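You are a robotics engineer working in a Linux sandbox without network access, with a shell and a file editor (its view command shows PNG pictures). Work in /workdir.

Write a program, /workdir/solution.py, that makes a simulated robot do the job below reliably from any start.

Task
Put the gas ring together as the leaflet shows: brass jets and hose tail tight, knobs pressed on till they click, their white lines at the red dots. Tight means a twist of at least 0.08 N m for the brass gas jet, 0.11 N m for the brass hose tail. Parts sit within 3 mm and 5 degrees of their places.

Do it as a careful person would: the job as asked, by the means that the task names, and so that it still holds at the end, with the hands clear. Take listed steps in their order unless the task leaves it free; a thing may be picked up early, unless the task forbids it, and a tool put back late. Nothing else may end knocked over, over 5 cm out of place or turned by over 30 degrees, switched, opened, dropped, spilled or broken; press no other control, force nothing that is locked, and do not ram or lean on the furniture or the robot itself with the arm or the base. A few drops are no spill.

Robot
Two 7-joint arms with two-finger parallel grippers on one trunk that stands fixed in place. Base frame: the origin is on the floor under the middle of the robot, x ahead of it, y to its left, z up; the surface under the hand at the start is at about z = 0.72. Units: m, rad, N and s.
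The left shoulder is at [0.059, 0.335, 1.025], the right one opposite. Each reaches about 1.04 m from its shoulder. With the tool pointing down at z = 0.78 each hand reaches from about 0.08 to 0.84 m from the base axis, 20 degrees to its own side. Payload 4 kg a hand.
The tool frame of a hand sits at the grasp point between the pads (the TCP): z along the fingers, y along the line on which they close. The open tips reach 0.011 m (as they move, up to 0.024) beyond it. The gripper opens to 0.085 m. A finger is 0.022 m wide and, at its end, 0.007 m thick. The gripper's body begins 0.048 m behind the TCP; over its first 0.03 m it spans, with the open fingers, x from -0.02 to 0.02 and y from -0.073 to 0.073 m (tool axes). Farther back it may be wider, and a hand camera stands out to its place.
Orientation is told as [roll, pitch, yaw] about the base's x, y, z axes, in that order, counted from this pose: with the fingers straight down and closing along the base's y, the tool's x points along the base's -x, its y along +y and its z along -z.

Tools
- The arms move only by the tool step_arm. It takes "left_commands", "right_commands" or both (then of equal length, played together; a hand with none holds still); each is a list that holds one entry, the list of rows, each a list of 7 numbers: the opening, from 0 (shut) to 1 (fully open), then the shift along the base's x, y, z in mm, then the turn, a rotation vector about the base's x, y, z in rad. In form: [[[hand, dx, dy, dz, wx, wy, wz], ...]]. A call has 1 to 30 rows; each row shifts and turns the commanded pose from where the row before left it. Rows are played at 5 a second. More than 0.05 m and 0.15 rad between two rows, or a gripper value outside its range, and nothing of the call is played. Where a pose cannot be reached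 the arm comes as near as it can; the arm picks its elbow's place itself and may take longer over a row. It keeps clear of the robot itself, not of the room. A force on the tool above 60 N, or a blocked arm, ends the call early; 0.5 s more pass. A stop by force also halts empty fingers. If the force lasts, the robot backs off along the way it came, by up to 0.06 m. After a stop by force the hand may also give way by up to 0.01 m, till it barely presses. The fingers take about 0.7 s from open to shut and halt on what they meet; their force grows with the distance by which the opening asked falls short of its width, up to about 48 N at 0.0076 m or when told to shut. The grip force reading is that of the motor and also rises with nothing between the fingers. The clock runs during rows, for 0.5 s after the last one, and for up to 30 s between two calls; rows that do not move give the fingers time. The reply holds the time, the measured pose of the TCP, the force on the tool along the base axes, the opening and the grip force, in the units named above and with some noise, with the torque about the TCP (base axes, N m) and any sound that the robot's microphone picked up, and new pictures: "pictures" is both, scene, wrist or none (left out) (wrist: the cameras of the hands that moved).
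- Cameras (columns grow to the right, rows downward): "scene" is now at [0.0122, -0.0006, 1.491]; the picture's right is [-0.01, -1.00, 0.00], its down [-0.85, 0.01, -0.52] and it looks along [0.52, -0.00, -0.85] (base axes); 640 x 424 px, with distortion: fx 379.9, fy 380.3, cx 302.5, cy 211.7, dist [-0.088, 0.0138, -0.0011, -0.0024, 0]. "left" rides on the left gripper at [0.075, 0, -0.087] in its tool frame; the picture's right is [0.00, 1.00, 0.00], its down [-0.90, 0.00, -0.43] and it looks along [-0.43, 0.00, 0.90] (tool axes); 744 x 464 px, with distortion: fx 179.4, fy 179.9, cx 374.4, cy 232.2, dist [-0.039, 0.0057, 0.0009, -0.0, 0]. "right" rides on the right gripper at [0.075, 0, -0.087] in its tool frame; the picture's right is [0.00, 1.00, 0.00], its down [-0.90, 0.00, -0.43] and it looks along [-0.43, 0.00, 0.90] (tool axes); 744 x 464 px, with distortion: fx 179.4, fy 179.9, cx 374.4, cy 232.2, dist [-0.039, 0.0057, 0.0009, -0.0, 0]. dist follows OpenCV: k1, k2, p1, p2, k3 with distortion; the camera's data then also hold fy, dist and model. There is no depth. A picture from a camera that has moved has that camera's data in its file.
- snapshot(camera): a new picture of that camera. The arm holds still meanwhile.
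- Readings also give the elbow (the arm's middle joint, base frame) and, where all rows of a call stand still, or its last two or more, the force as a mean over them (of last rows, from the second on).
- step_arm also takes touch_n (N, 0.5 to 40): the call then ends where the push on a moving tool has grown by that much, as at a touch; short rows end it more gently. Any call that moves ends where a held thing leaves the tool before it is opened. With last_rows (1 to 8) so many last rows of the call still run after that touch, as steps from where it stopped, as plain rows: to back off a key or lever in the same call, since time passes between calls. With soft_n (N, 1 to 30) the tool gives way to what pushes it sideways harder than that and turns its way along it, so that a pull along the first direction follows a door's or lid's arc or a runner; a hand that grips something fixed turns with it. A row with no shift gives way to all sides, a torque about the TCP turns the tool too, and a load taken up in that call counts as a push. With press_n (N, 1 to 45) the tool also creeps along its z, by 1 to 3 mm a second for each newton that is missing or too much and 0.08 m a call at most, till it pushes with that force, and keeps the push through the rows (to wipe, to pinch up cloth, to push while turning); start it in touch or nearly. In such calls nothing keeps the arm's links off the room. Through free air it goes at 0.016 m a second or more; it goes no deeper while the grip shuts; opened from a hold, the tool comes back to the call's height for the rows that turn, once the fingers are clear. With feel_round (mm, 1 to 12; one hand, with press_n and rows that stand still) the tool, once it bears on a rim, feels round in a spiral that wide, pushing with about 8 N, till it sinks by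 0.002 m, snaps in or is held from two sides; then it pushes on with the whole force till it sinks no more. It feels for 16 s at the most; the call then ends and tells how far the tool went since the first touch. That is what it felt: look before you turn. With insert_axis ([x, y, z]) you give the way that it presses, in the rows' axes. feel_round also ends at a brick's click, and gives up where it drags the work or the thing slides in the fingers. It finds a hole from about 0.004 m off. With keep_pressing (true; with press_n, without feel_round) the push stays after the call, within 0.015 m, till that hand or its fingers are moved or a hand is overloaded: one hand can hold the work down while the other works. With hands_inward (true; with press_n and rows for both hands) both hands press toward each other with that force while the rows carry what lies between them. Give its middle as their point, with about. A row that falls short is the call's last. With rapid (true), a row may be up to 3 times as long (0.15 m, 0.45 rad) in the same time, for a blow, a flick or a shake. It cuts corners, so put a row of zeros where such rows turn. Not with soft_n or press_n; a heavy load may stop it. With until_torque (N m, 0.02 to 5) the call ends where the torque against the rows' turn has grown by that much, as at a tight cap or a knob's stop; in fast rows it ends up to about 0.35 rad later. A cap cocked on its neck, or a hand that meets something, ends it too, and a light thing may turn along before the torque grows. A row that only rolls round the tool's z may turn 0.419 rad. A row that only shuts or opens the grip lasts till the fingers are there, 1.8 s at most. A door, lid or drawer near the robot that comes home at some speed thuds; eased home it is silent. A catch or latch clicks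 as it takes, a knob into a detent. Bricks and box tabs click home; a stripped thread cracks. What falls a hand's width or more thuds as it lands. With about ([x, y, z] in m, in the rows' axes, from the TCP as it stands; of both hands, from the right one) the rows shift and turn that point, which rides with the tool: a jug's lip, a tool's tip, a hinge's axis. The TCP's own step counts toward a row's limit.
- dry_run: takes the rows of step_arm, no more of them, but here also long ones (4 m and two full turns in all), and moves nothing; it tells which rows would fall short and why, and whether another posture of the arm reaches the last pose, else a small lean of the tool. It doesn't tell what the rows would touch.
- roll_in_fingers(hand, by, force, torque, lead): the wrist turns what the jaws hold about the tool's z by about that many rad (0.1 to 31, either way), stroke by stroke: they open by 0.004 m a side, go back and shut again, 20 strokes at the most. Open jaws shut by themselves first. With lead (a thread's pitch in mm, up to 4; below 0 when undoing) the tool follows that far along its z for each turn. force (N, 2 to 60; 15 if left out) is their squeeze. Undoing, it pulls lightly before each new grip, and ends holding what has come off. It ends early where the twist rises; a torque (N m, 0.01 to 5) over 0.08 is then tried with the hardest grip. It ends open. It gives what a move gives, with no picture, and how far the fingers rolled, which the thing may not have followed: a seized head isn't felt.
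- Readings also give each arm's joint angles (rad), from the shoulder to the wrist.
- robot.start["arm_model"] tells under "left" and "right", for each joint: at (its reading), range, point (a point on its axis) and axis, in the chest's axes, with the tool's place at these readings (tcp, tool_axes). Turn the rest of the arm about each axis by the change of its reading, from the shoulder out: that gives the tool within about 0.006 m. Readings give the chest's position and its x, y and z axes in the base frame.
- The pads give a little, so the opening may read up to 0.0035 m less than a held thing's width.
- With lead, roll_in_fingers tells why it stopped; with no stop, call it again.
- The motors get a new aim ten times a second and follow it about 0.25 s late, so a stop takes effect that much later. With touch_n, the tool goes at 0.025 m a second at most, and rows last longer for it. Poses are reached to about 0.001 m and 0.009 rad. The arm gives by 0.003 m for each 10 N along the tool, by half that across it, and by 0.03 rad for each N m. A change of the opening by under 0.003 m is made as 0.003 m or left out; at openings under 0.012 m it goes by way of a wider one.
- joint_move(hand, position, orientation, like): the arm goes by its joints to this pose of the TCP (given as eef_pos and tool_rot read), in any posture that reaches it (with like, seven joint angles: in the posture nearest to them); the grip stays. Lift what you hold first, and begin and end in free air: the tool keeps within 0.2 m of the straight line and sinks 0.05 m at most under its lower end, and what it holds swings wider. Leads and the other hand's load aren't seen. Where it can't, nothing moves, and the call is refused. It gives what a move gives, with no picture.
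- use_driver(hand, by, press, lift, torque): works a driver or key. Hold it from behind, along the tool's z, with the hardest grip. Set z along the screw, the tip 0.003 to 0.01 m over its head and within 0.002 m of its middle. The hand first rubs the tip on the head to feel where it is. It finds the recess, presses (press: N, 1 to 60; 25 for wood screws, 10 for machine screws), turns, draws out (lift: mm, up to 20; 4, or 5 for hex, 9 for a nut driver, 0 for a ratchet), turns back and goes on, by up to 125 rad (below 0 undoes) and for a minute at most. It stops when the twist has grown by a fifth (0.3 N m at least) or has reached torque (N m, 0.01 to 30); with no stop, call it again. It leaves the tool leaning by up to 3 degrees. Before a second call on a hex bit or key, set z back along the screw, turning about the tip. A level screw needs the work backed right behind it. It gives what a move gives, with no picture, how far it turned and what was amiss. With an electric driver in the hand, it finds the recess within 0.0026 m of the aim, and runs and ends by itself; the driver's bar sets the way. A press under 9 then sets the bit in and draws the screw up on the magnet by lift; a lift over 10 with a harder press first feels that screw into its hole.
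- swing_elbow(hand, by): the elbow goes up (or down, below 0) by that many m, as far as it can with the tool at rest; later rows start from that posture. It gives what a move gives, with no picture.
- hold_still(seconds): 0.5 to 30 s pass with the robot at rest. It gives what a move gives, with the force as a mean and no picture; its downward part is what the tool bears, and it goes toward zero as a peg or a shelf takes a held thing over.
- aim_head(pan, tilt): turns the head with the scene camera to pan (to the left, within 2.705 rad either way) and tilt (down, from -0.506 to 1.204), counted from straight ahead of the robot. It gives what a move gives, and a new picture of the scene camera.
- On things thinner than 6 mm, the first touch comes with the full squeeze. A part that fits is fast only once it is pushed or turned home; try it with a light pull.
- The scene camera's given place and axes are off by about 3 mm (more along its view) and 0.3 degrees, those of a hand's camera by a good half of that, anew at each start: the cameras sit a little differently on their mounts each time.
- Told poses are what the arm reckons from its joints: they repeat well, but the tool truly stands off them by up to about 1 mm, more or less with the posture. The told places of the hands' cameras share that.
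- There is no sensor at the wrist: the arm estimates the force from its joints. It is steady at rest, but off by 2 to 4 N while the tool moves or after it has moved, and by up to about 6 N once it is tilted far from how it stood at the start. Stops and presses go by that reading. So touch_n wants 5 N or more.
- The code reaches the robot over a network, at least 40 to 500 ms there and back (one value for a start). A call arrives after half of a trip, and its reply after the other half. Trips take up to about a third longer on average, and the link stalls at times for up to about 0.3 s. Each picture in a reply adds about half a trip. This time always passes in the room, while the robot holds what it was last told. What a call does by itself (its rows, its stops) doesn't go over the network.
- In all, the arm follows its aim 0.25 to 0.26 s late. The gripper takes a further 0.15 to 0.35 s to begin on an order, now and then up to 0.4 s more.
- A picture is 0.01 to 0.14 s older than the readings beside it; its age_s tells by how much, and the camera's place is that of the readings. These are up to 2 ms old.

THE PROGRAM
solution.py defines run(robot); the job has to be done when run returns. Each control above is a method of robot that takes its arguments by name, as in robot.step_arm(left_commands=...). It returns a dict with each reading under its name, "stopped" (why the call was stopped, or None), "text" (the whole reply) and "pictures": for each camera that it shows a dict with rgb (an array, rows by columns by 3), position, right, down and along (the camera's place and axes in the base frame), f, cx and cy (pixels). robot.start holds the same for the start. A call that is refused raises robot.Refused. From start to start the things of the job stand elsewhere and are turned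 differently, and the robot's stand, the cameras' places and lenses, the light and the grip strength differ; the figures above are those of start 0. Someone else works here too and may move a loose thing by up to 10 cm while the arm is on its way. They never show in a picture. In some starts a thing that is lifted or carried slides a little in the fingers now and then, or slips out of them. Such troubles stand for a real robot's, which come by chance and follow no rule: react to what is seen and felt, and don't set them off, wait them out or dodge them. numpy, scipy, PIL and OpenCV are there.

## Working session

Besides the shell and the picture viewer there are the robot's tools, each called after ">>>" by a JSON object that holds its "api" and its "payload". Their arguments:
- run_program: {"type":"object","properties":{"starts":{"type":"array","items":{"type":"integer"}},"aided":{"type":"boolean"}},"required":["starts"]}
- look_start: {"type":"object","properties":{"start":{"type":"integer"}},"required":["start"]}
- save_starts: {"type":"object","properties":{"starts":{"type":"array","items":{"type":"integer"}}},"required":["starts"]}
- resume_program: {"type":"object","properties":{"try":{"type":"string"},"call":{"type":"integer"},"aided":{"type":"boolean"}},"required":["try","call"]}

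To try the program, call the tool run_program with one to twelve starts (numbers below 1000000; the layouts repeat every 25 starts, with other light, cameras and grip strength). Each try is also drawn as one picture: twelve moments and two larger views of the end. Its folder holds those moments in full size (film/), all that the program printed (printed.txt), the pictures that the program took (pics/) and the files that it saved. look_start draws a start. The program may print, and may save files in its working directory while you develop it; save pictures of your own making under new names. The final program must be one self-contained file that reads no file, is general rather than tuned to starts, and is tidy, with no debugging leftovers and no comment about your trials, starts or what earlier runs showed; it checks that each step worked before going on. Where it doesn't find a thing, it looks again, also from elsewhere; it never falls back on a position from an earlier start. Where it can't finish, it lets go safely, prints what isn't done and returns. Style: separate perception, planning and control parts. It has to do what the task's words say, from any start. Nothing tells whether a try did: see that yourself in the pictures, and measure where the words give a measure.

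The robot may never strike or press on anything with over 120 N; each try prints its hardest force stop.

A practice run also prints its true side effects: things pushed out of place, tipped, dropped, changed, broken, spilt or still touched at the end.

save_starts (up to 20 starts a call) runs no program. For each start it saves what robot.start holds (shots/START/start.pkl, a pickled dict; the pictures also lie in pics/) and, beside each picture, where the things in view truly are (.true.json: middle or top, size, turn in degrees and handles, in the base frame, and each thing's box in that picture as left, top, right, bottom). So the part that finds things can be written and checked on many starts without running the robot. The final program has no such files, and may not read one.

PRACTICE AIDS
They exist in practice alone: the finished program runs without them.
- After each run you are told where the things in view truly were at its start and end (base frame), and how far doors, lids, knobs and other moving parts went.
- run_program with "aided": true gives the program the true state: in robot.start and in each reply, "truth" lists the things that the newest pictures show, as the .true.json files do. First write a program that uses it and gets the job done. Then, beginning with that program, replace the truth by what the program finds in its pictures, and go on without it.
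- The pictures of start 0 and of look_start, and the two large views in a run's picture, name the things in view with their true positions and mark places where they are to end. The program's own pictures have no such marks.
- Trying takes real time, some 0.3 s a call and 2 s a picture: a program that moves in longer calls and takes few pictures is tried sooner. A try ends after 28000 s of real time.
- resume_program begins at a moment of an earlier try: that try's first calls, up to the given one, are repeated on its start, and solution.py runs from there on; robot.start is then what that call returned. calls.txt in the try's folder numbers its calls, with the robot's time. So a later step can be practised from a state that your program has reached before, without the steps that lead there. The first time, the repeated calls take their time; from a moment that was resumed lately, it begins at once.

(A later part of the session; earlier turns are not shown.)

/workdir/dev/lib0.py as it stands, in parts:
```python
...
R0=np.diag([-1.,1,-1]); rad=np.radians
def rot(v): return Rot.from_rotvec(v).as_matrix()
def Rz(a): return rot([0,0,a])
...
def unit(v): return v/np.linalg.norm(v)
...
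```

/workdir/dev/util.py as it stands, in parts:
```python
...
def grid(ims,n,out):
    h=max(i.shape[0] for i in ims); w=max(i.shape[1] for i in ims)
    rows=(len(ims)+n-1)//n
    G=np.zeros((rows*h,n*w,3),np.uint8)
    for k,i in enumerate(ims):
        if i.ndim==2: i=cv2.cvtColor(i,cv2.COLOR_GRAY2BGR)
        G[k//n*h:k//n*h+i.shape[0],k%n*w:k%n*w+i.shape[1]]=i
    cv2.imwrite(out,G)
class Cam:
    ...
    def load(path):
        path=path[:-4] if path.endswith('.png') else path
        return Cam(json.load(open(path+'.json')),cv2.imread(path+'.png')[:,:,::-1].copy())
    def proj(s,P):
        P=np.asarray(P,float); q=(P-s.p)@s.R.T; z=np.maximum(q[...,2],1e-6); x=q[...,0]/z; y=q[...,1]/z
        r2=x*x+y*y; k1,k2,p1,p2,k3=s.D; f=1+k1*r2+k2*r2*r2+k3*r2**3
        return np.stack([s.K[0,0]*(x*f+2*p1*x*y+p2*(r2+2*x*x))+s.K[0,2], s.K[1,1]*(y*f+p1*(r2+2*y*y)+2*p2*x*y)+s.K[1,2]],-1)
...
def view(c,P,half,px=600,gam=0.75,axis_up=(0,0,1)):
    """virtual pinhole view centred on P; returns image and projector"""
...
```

View /workdir/runs/011_start4/film.png

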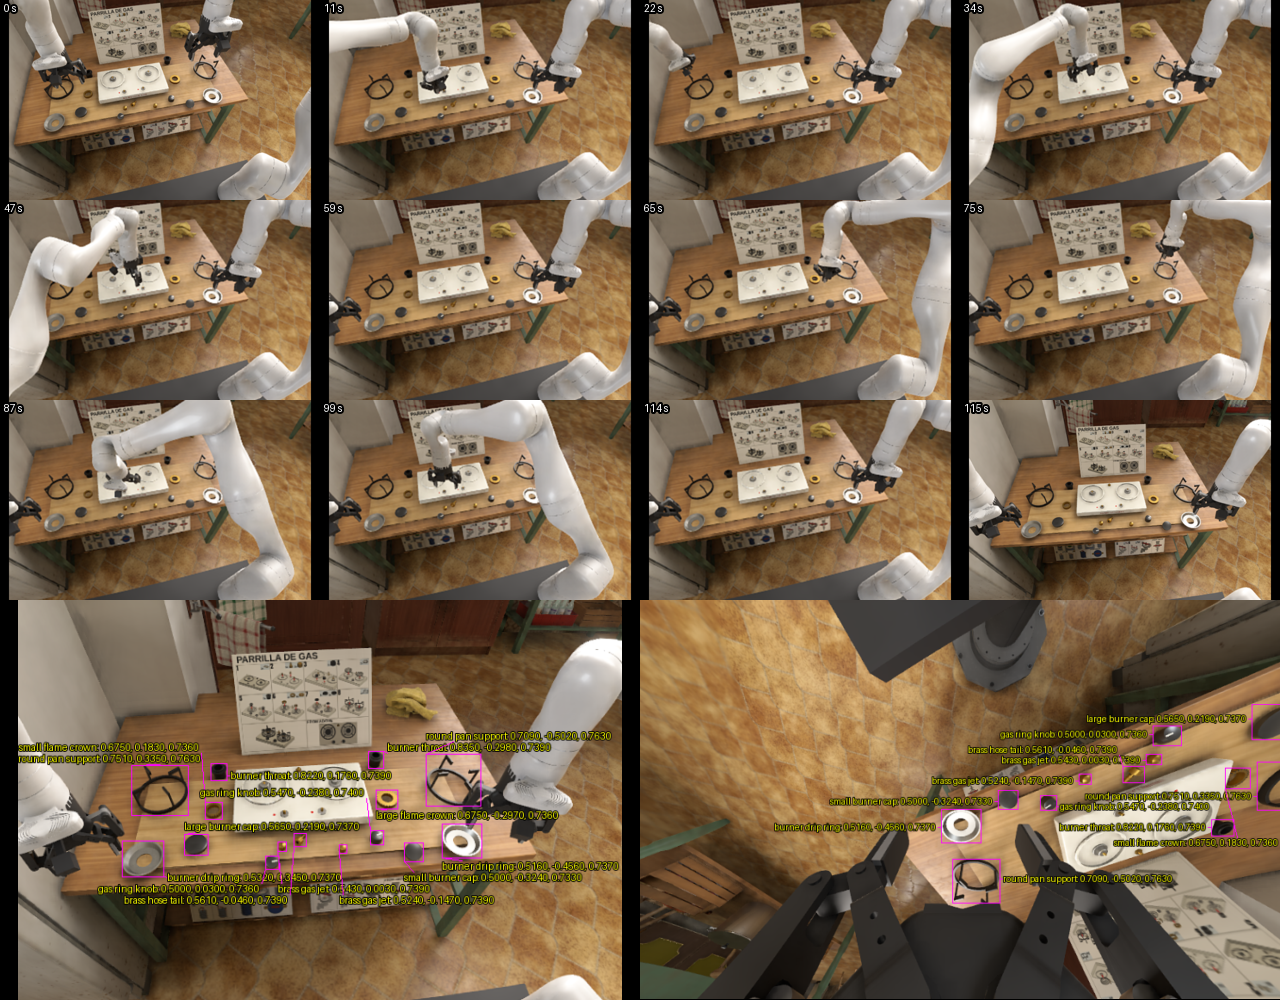

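```bash
cd /workdir && cat > dev/k2.py <<'EOF'
import sys; sys.path.insert(0,'dev')
from lib0 import *
np.set_printoptions(precision=2,suppress=True,linewidth=200)
for s in (4,0):
  L=pickle.load(open(f'runs/011_start{s}/log.pkl','rb'))
  for e in L:
    h=e['hand']
    if h=='scene' or (s==0 and h=='right'): continue
    d=e['read']; sg=1 if h=='left' else -1
    p=np.array(d[h+'_eef_pos']); R=Rot.from_euler('xyz',d[h+'_tool_rot']).as_matrix()@R0
    S=np.array([.06,.33*sg,1.025]); W=p-.3095*R[:,2]; u=unit(W-S); up=unit(np.array([0,0,1.])-u*u[2]); out=sg*np.cross(up,u); E=np.array(d[h+'_elbow'])-S
    print(s,h[0],e['tag'],p,np.array(d[h+'_tool_rot']),'q',np.array(d[h+'_joint angles']),'E',np.array(d[h+'_elbow']),'sw %.2f'%np.arctan2(E@out,E@up))
EOF
python dev/k2.py
```

```text
4 l start [0.51 0.18 1.  ] [0. 0. 0.] q [-0.28  0.66 -1.09  1.41  0.58  1.42  2.33] E [0.3  0.41 1.36] sw 0.70
4 r start [ 0.46 -0.3   1.09] [ 0. -0.  0.] q [-0.77  0.53 -1.42  1.46  0.53  1.59  2.53] E [ 0.2  -0.48  1.39] sw 0.74
4 l survey0 [0.56 0.34 0.87] [ 0.   -0.01  0.34] q [-0.52  0.81 -0.9   1.56  0.69  1.1   2.26] E [0.32 0.49 1.32] sw 0.65
4 l survey0 [0.56 0.18 0.87] [-0.   -0.    0.35] q [-0.19  0.84 -0.88  1.48  0.69  1.14  1.98] E [0.36 0.4  1.31] sw 0.66
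4 l survey0 [0.56 0.02 0.87] [ 0.   -0.    0.35] q [ 0.18  0.95 -0.82  1.2   0.68  1.25  1.81] E [0.4  0.27 1.27] sw 0.68
4 l survey1 [0.7  0.03 0.87] [-0.13 -0.12  0.35] q [ 0.17  1.08 -0.79  0.86  0.73  1.24  2.04] E [0.43 0.27 1.23] sw 0.72
4 l survey1 [0.69 0.19 0.87] [-0.1  -0.14  0.35] q [-0.14  0.98 -0.82  1.15  0.76  1.12  2.14] E [0.4  0.39 1.26] sw 0.70
4 l survey1 [0.69 0.34 0.87] [-0.06 -0.17  0.35] q [-0.41  0.95 -0.84  1.23  0.78  1.09  2.33] E [0.37 0.47 1.27] sw 0.70
4 l survey2 [0.79 0.34 0.87] [-0.15 -0.41  0.38] q [-0.37  1.   -0.78  1.19  0.92  0.82  2.27] E [0.39 0.46 1.26] sw 0.66
4 l survey2 [0.79 0.2  0.87] [-0.24 -0.36  0.39] q [-0.15  1.03 -0.79  1.11  0.9   0.85  2.11] E [0.41 0.39 1.25] sw 0.69
4 l survey2 [0.79 0.05 0.87] [-0.3  -0.32  0.4 ] q [ 0.11  1.12 -0.77  0.87  0.85  0.94  2.04] E [0.44 0.29 1.21] sw 0.72
4 l cal [ 0.6  -0.04  0.87] [-0.03 -0.49  0.35] q [ 0.52  0.9  -0.54  1.3   1.04  1.06  1.4 ] E [0.35 0.17 1.29] sw 0.44
4 l cal [ 0.65 -0.02  0.85] [0.   0.   0.35] q [ 0.36  1.19 -0.74  0.63  0.68  1.48  2.02] E [0.43 0.2  1.19] sw 0.74
4 l cal [ 0.61 -0.    0.85] [ 0.   -0.    1.92] q [ 0.36  1.02 -0.5   0.93  0.44  1.28  0.45] E [0.4  0.21 1.25] sw 0.47
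4 l cal [ 0.59 -0.04  0.85] [ 0.    0.   -2.79] q [ 0.54  0.99 -0.19  0.91  0.16  1.25 -1.04] E [0.37 0.15 1.26] sw 0.20
4 l cal [ 0.63 -0.06  0.85] [ 0.02 -0.03 -1.22] q [ 0.65  1.07  0.15  0.71 -0.13  1.33 -2.46] E [0.36 0.11 1.23] sw -0.08
4 l cal [ 0.57 -0.01  0.85] [ 0.47  0.13 -2.76] q [ 0.22  0.72 -0.41  1.71  0.21  0.31 -1.01] E [0.33 0.28 1.34] sw 0.30
4 r survey0 [ 0.56 -0.46  0.87] [ 0.    0.   -0.35] q [-0.79  0.91 -1.03  1.5   0.81  1.2   2.42] E [ 0.28 -0.57  1.29] sw 0.79
4 r survey0 [ 0.56 -0.3   0.87] [ 0.    0.   -0.35] q [-0.49  0.87 -1.02  1.56  0.79  1.17  2.1 ] E [ 0.34 -0.49  1.3 ] sw 0.76
4 r survey0 [ 0.56 -0.14  0.87] [ 0.    0.   -0.35] q [-0.13  0.92 -0.98  1.42  0.78  1.22  1.85] E [ 0.39 -0.38  1.28] sw 0.77
4 r survey1 [ 0.69 -0.14  0.87] [ 0.11 -0.14 -0.35] q [-0.09  1.03 -0.93  1.1   0.86  1.18  2.04] E [ 0.42 -0.37  1.24] sw 0.81
4 r survey1 [ 0.69 -0.3   0.87] [ 0.07 -0.15 -0.36] q [-0.38  1.   -0.96  1.22  0.88  1.15  2.21] E [ 0.38 -0.47  1.26] sw 0.81
4 r survey1 [ 0.69 -0.45  0.87] [ 0.03 -0.17 -0.35] q [-0.6   1.02 -0.97  1.17  0.9   1.18  2.47] E [ 0.35 -0.54  1.25] sw 0.84
4 r survey2 [ 0.79 -0.45  0.87] [ 0.09 -0.43 -0.37] q [-0.54  1.06 -0.91  1.14  1.04  0.9   2.37] E [ 0.37 -0.52  1.24] sw 0.80
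4 r survey2 [ 0.79 -0.3   0.87] [ 0.18 -0.4  -0.39] q [-0.35  1.04 -0.9   1.18  1.04  0.88  2.16] E [ 0.4  -0.46  1.24] sw 0.79
4 r survey2 [ 0.79 -0.15  0.87] [ 0.26 -0.35 -0.4 ] q [-0.12  1.09 -0.9   1.07  1.02  0.92  2.02] E [ 0.43 -0.38  1.22] sw 0.81
4 r cal [ 0.6  -0.03  0.87] [-0.02 -0.48 -0.34] q [ 0.35  0.89 -0.69  1.42  1.16  1.1   1.37] E [ 0.37 -0.23  1.29] sw 0.55
4 r cal [ 0.65 -0.04  0.85] [-0.   -0.   -0.35] q [ 0.18  1.15 -0.9   0.85  0.81  1.42  1.98] E [ 0.44 -0.27  1.2 ] sw 0.84
4 r cal [ 0.61 -0.06  0.85] [ 0.   -0.   -1.92] q [ 0.19  0.97 -0.62  1.1   0.54  1.22  0.45] E [ 0.4  -0.27  1.26] sw 0.54
4 r cal [ 0.59 -0.02  0.85] [0.  0.  2.8] q [ 0.41  0.91 -0.26  1.1   0.23  1.16 -1.01] E [ 0.37 -0.2   1.28] sw 0.24
4 r cal [ 0.63 -0.    0.85] [0.   0.   1.22] q [ 0.55  1.    0.09  0.86 -0.08  1.28 -2.4 ] E [ 0.36 -0.15  1.25] sw -0.04
4 r cal [ 0.56 -0.05  0.85] [-0.46  0.18  2.75] q [ 0.09  0.67 -0.45  1.84  0.28  0.24 -1.  ] E [ 0.32 -0.31  1.36] sw 0.30
0 l start [0.51 0.2  0.99] [0. 0. 0.] q [-0.26  0.58 -0.91  1.49  0.47  1.31  2.45] E [0.28 0.4  1.38] sw 0.54
0 l survey0 [0.56 0.44 0.87] [0.01 0.   0.35] q [-0.64  0.78 -0.73  1.51  0.56  1.07  2.57] E [0.29 0.51 1.33] sw 0.53
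0 l survey0 [0.56 0.28 0.87] [0.01 0.   0.35] q [-0.32  0.75 -0.71  1.55  0.55  1.05  2.25] E [0.33 0.43 1.34] sw 0.50
0 l survey0 [0.56 0.12 0.87] [0.01 0.   0.35] q [ 0.03  0.82 -0.68  1.4   0.54  1.12  2.  ] E [0.36 0.33 1.31] sw 0.52
0 l survey1 [0.7  0.13 0.87] [-0.11 -0.13  0.36] q [ 0.02  0.96 -0.66  1.07  0.61  1.1   2.15] E [0.4  0.33 1.27] sw 0.57
0 l survey1 [0.69 0.29 0.87] [-0.08 -0.16  0.35] q [-0.25  0.9  -0.67  1.22  0.61  1.03  2.34] E [0.38 0.42 1.29] sw 0.55
0 l survey1 [0.69 0.44 0.87] [-0.03 -0.17  0.35] q [-0.48  0.92 -0.67  1.18  0.62  1.06  2.59] E [0.35 0.49 1.28] sw 0.56
0 l survey2 [0.79 0.43 0.87] [-0.1  -0.42  0.37] q [-0.42  0.97 -0.62  1.14  0.73  0.78  2.5 ] E [0.37 0.48 1.26] sw 0.54
0 l survey2 [0.79 0.29 0.87] [-0.19 -0.39  0.39] q [-0.22  0.95 -0.6   1.18  0.71  0.75  2.3 ] E [0.39 0.41 1.27] sw 0.51
0 l survey2 [0.79 0.14 0.87] [-0.26 -0.35  0.4 ] q [-0.01  1.01 -0.62  1.06  0.73  0.81  2.13] E [0.41 0.34 1.25] sw 0.56
0 l cal [0.61 0.06 0.87] [ 0.04 -0.49  0.34] q [ 0.47  0.78 -0.34  1.49  0.92  0.9   1.5 ] E [0.32 0.2  1.33] sw 0.27
0 l cal [0.65 0.08 0.85] [-0.    0.    0.35] q [ 0.18  1.03 -0.6   0.95  0.53  1.29  2.12] E [0.42 0.27 1.24] sw 0.55
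0 l cal [0.61 0.1  0.85] [0.   0.   1.92] q [ 0.27  0.87 -0.27  1.19  0.23  1.11  0.67] E [0.37 0.25 1.3 ] sw 0.23
0 l cal [0.59 0.06 0.85] [ 0.    0.   -2.79] q [ 0.53  0.85  0.12  1.2  -0.1   1.1  -0.75] E [0.34 0.17 1.3 ] sw -0.06
0 l cal [0.63 0.04 0.85] [ 0.    0.   -1.22] q [ 0.66  0.98  0.48  0.98 -0.41  1.27 -2.17] E [0.34 0.12 1.26] sw -0.37
0 l cal [0.56 0.09 0.85] [ 0.45  0.2  -2.74] q [ 0.15  0.61 -0.27  1.9  -0.25  0.2  -0.46] E [0.3  0.3  1.37] sw 0.18
```

```bash
cd /workdir && cat > dev/k3.py <<'EOF'
import sys; sys.path.insert(0,'dev')
from lib0 import *
from scipy.optimize import least_squares
np.set_printoptions(precision=2,suppress=True,linewidth=200)
def fk(m,q):
    R=np.eye(3); t=np.array([0,0,1.025]); P=[];A=[]
    for a,p,d in zip(np.array(m['axis']),np.array(m['point']),q-np.array(m['at'])):
        P.append(R@p+t); A.append(R@a); Q=rot(a*d); t=t+R@(p-Q@p); R=R@Q
    return np.array(P),np.array(A),R@m['tcp']+t,R@np.array(m['tool_axes']).T
def follow(m,q,p1,R1,ph_hint,w,k0=0,qref=None):
    _,_,p0,Ra=fk(m,q); ax=np.cross(Ra[:,2],R1[:,2]); sw=ax/max(np.linalg.norm(ax),1e-9)*np.arctan2(np.linalg.norm(ax),Ra[:,2]@R1[:,2])
    M=(rot(sw)@Ra).T@R1; ph=np.arctan2(M[1,0],M[0,0]); ph+=2*np.pi*np.round((ph_hint-ph)/2/np.pi)
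    n=int(max(np.linalg.norm(p1-p0)/.04,np.hypot(np.linalg.norm(sw),ph)/.14))+1
    for k in list(range(1,n+1))+[n]:
        P,A,p,R=fk(m,q); J=np.r_[np.cross(A,p-P).T,A.T]
        e=np.r_[p0+(p1-p0)*k/n-p,Rot.from_matrix(rot(sw*k/n)@Ra@Rz(ph*k/n)@R.T).as_rotvec()]
        q=q+w*(np.linalg.pinv(J*w)@e)
    return q
D=[]
for s in (0,4,17,19):
    st=pickle.load(open(f'shots/{s}/start.pkl','rb')); L=pickle.load(open(f'runs/011_start{s}/log.pkl','rb'))
    for h in ('left','right'):
        E=[e['read'] for e in L if e['hand']==h and e['tag']!='start']
        for a,b in zip(E,E[1:]):
            q0=np.array(a[h+'_joint angles']); q1=np.array(b[h+'_joint angles']); m=st['arm_model'][h]; _,_,p,R=fk(m,q1)
            D.append((m,q0,p,R,(q1[6]-q0[6])*(1 if h=='left' else -1),q1,np.linalg.norm(p-b[h+'_eef_pos'])))
print('fk err',max(d[6] for d in D))
def res(x,D=D): return np.array([follow(*d[:5],np.exp(np.r_[x,0]))-d[5] for d in D])
r=res(np.zeros(6)); print(r[:15]); print(np.sqrt((r**2).mean(0)),np.abs(r).max(0))
o=least_squares(lambda x:res(x,D[::3]).ravel(),np.zeros(6),max_nfev=8); print(np.exp(o.x)); r=res(o.x); print(np.sqrt((r**2).mean(0)),np.abs(r).max(0))
EOF
python dev/k3.py
```

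```text
fk err 0.001511948711249888
[[-0.    0.   -0.   -0.    0.    0.   -0.  ]
 [-0.    0.   -0.    0.    0.    0.   -0.  ]
 [-0.    0.   -0.   -0.    0.    0.   -0.  ]
 [-0.    0.   -0.01 -0.    0.01  0.   -0.  ]
 [-0.    0.   -0.   -0.    0.    0.   -0.  ]
 [-0.    0.   -0.   -0.    0.    0.   -0.  ]
 [-0.    0.   -0.   -0.    0.    0.   -0.  ]
 [ 0.01 -0.01  0.03  0.   -0.04 -0.01  0.02]
 [ 0.   -0.    0.    0.   -0.   -0.    0.  ]
 [ 0.   -0.    0.    0.   -0.   -0.    0.  ]
 [-0.    0.   -0.01 -0.    0.01  0.   -0.  ]
 [-0.   -0.   -0.   -0.    0.   -0.   -0.  ]
 [ 0.    0.    0.01  0.   -0.01  0.    0.  ]
 [ 0.   -0.    0.    0.   -0.01  0.    0.01]
 [-0.    0.   -0.   -0.    0.    0.   -0.  ]]
[0.01 0.   0.02 0.   0.02 0.01 0.02] [0.1  0.01 0.15 0.   0.18 0.06 0.16]
[1.   1.32 0.99 0.53 0.99 1.33]
[0.01 0.   0.01 0.   0.02 0.   0.01] [0.02 0.01 0.03 0.   0.06 0.01 0.05]
```

```bash
cd /workdir
cat > dev/c1.py <<'EOF'
import sys; sys.path.insert(0,'dev')
from util import *
from lib0 import *
from scipy.optimize import least_squares
np.set_printoptions(precision=2,suppress=True,linewidth=200)
def dot(c,P):
    uv=c.proj(P); 
    if not(12<uv[0]<730 and 12<uv[1]<450): return None
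    rr=int(np.ceil(179*0.008/np.linalg.norm(P-c.p)))+4
    x,y=np.round(uv).astype(int); w=c.rgb[y-rr:y+rr+1,x-rr:x+rr+1].astype(float)
    red=w[...,0]-(w[...,1]+w[...,2])/2; red=red-np.median(red)
    if red.max()<30 or np.median(w)<110: return None
    m=np.clip(red-0.25*red.max(),0,None); yy,xx=np.mgrid[-rr:rr+1,-rr:rr+1]
    return np.array([x+(m*xx).sum()/m.sum(),y+(m*yy).sum()/m.sum()])
for s,y0 in ((0,.043),(4,-.057),(17,.043),(19,.043)):
  L=pickle.load(open(f'runs/011_start{s}/log.pkl','rb'))
  for h in ('left','right'):
   for mode in ('eef','told'):
    obs=[]
    for e in L:
        if e['hand']!=h or e['tag']!='cal': continue
        c=Cam(e['pic'],e['pic']['rgb']); d=e['read']; p=np.array(d[h+'_eef_pos']); R=Rot.from_euler('xyz',d[h+'_tool_rot']).as_matrix()@R0
        if mode=='eef': c.p=p+R@[.075,0,-.087]
        for k,dy in enumerate((.073,-.023)):
            uv=dot(c,np.array([.6185,y0+dy,.772]))
            if uv is not None: obs.append((c,c.p.copy(),c.R.copy(),R,k,uv))
    def f(x):
        r=[]
        for c,p,C,R,k,uv in obs:
            c.p=p+R@x[:3]*1e-3; c.R=rot(x[3:6]*1e-3)@C
            r+=list((c.proj(np.array([.6185,y0+(.073,-.023)[k],.772])+x[6+3*k:9+3*k]*1e-3)-uv)/0.2)
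        return np.r_[r,x[:3]/1.2,x[3:6]/2]
    o=least_squares(f,np.zeros(12)); sd=np.sqrt(np.diag(np.linalg.inv(o.jac.T@o.jac)))
    print(s,h,mode,len(obs),'rms px %.2f'%(0.2*np.sqrt((o.fun[:-6]**2).mean())),'mount',o.x[:6],'dots',o.x[6:], 'sd',sd[:9] if mode=='eef' and s==0 else '')
print(e['pic']['right'],e['pic']['position'])
EOF
python dev/c1.py
```

```text
0 left eef 12 rms px 0.13 mount [ 0.08 -0.65 -0.12 -0.59  0.05 -0.01] dots [-0.48  1.09  0.26 -0.55  1.29  0.31] sd [0.44 0.32 1.12 1.8  1.8  1.95 0.13 0.34 0.3 ]
0 left told 12 rms px 0.15 mount [ 0.36 -0.62 -0.46 -0.41 -0.4  -0.22] dots [-0.84  2.49 -0.23 -0.91  1.99 -0.16] sd 
0 right eef 12 rms px 0.51 mount [-1.49  2.37  1.46  2.31  3.9   1.13] dots [0.57 1.99 0.   0.26 1.42 0.83] sd [0.43 0.32 1.12 1.77 1.79 1.94 0.13 0.36 0.3 ]
0 right told 12 rms px 0.49 mount [-1.51  2.21  1.69  2.1   3.37  0.79] dots [0.45 1.63 0.81 0.11 0.92 1.64] sd 
4 left eef 12 rms px 0.13 mount [ 2.18 -0.09 -0.03 -0.29 -0.35 -0.24] dots [-0.51  1.29 -0.08 -0.57  1.68 -0.16] sd 
4 left told 12 rms px 0.24 mount [ 2.4  -0.24 -0.13 -0.12 -0.15  0.51] dots [ 0.3   1.79 -0.62  0.29  1.89 -0.3 ] sd 
4 right eef 12 rms px 0.21 mount [ 0.39  0.74  0.85  0.38  1.4  -0.05] dots [-0.05  1.32 -0.18 -0.13  0.64  0.43] sd 
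4 right told 12 rms px 0.24 mount [ 0.34  0.7   1.21  0.48  1.13 -0.13] dots [-0.45  1.46  0.71 -0.52  0.9   1.32] sd 
17 left eef 12 rms px 0.10 mount [-2.58 -0.13 -0.83  0.93 -0.09 -0.07] dots [-0.44  1.68  0.05 -0.44  0.74  0.14] sd 
17 left told 12 rms px 0.10 mount [-2.54 -0.17 -0.82  1.61 -0.69 -0.2 ] dots [-1.31  2.17  0.37 -1.32  1.18  0.43] sd 
17 right eef 12 rms px 0.16 mount [-0.48  0.27  0.11  0.85  1.37  0.45] dots [ 0.27  1.   -0.75 -0.23  0.59 -0.63] sd 
17 right told 12 rms px 0.16 mount [-0.43  0.21  0.29  1.11  1.31  0.34] dots [ 0.18  0.74  0.08 -0.34  0.28  0.2 ] sd 
19 left eef 12 rms px 0.11 mount [ 0.69 -1.15  0.3   0.1  -0.05  0.05] dots [-0.61  1.4   0.39 -0.6   0.9   0.45] sd 
19 left told 12 rms px 0.08 mount [ 0.89 -1.18  0.24 -0.07  0.17  0.26] dots [-0.43  2.44 -0.   -0.39  1.51  0.21] sd 
19 right eef 12 rms px 0.24 mount [-0.06  1.05  0.6   0.73  1.18 -0.05] dots [-1.97  1.54 -1.37 -1.86 -0.09 -0.77] sd 
19 right told 12 rms px 0.22 mount [-0.15  1.01  0.5   0.5   0.99 -0.03] dots [-2.16  1.37 -0.51 -2.08 -0.28  0.22] sd 
[ 0.07 -1.    0.  ] [0.02 0.01 1.5 ]
```

```bash
cd /workdir && cat > dev/s1.py <<'EOF'
import sys; sys.path.insert(0,'dev')
from util import *
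s=int(sys.argv[1]); L=pickle.load(open(f'runs/011_start{s}/log.pkl','rb'))
T={}
for e in L:
    for t in e['truth']: T[(t['name'],tuple(t['centre']))]=t
ims=[]
for t in sorted(T.values(),key=lambda t:t['name']):
    if 'table' in t['name'] or 'board' in t['name']: continue
    P=np.array(t['centre']); vs=[]
    for e in L:
        if not e['tag'].startswith('survey'): continue
        c=Cam(e['pic'],e['pic']['rgb']); uv=c.proj(P)
        if 20<uv[0]<724 and 15<uv[1]<250+abs(uv[0]-372)*.5: vs.append((np.linalg.norm(P-c.p),len(vs),c))
    vs.sort()
    for k in range(4):
        ims.append(view(vs[k][2],P,t['size'][0]*.6+.018,180,gam=1)[0] if k<len(vs) else np.zeros((180,180,3),np.uint8))
grid(ims,8,'dev/v/a.png')
EOF
python dev/s1.py 17
```

```text
Traceback (most recent call last):
  File "/workdir/dev/s1.py", line 17, in <module>
    ims.append(view(vs[k][2],P,t['size'][0]*.6+.018,180,gam=1)[0] if k<len(vs) else np.zeros((180,180,3),np.uint8))
                               ~^^^^^^^^
KeyError: 'size'
```

View /workdir/dev/v/a.png

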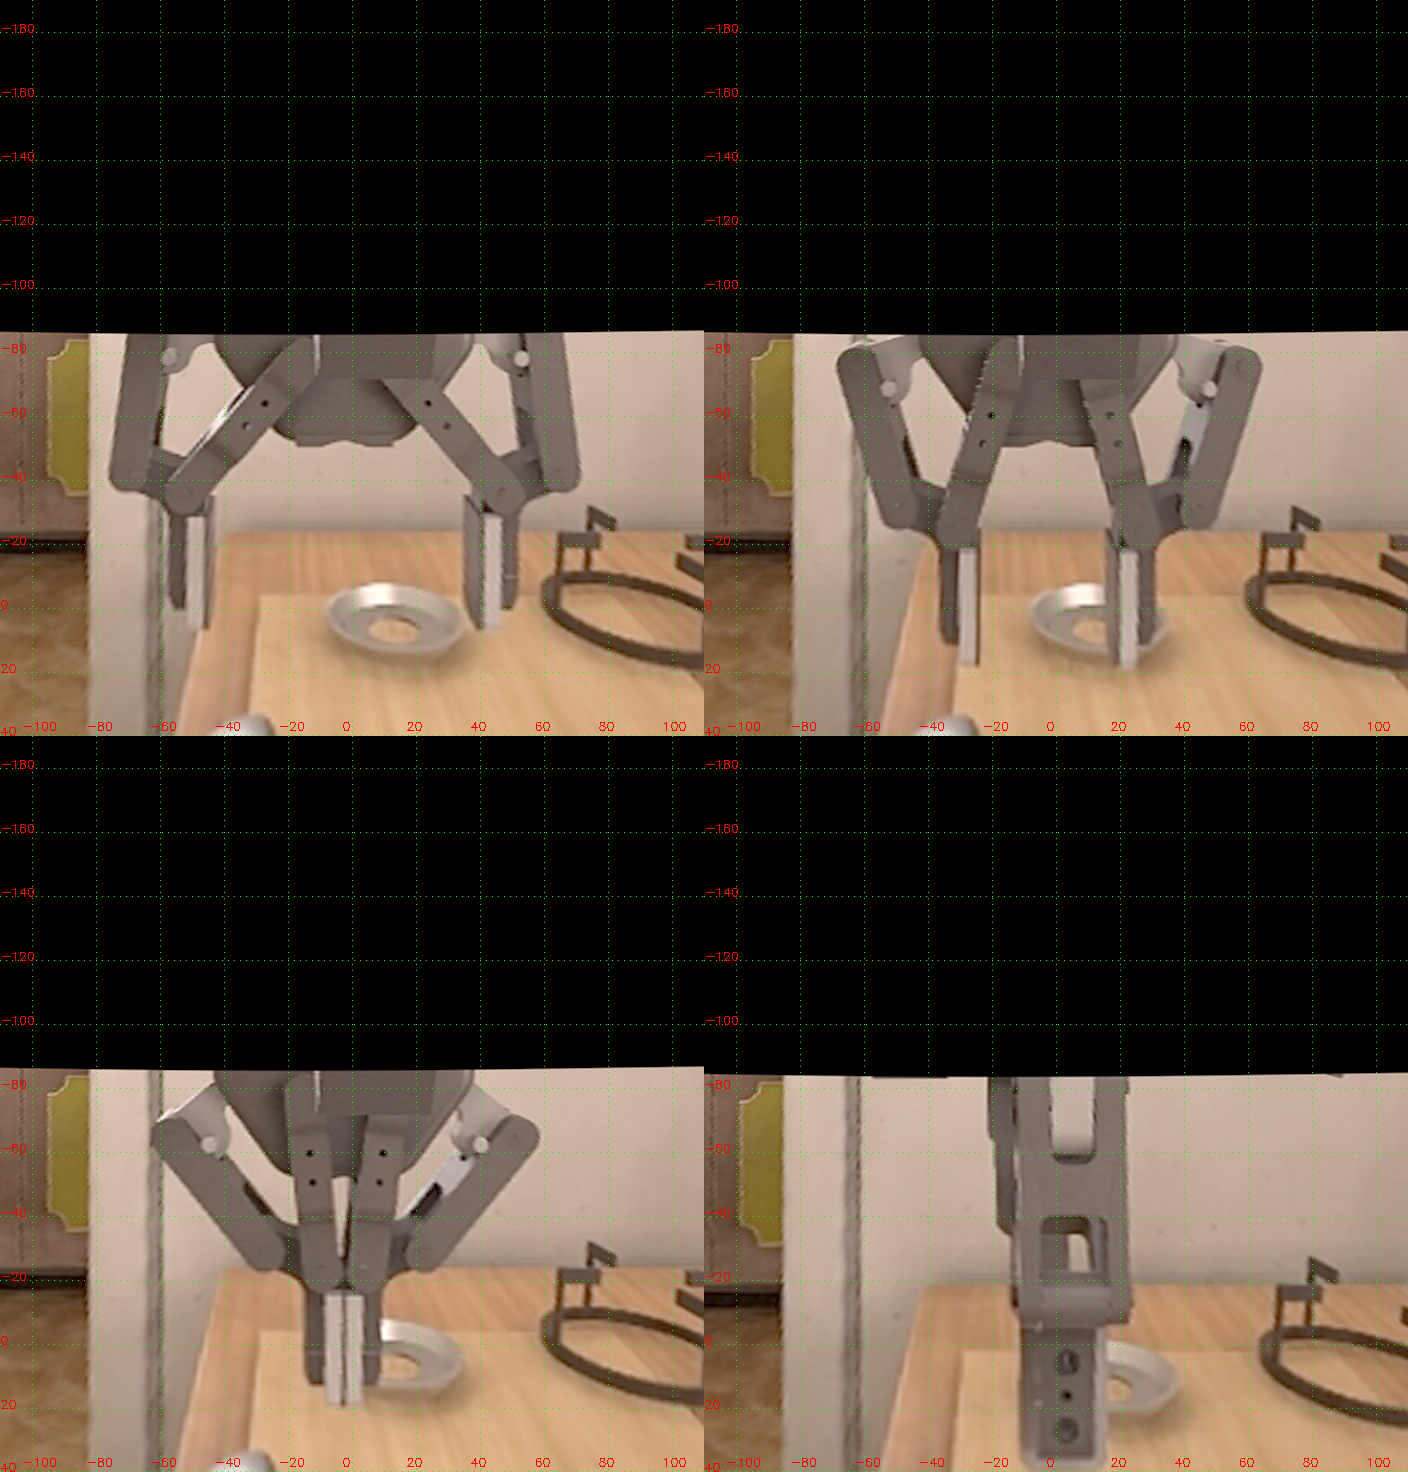

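```bash
cd /workdir && sed -i "s/    if 'table' in t\['name'\] or 'board' in t\['name'\]: continue/    if 'size' not in t or 'table' in t['name'] or 'board' in t['name']: print(t); continue/" dev/s1.py && python dev/s1.py 17
```

```text
{'name': 'gas ring board', 'centre': [0.655, 0.043, 0.725], 'size': [0.88, 0.29, 0.01], 'yaw': -90.0, 'tilt': 0, 'foot_top_z': [0.72, 0.73]}
{'name': 'small yellow t-shirt', 'centre': [1.138, -0.394, 0.741], 'corners': [[1.166, -0.316, 0.747], [1.088, -0.301, 0.73], [1.065, -0.483, 0.734], [1.242, -0.47, 0.724]], 'top_z': 0.782, 'own_corners': [[1.077, -0.473, 0.722], [1.127, -0.458, 0.742], [1.232, -0.473, 0.723], [1.101, -0.301, 0.721]], 'lies_open': 0.26, 'neck': [1.225, -0.423, 0.728]}
{'name': 'table gas ring', 'centre': [0.693, 0.043, 0.761], 'size': [0.36, 0.204, 0.063], 'yaw': -90.0, 'tilt': 0, 'foot_top_z': [0.73, 0.793]}
```

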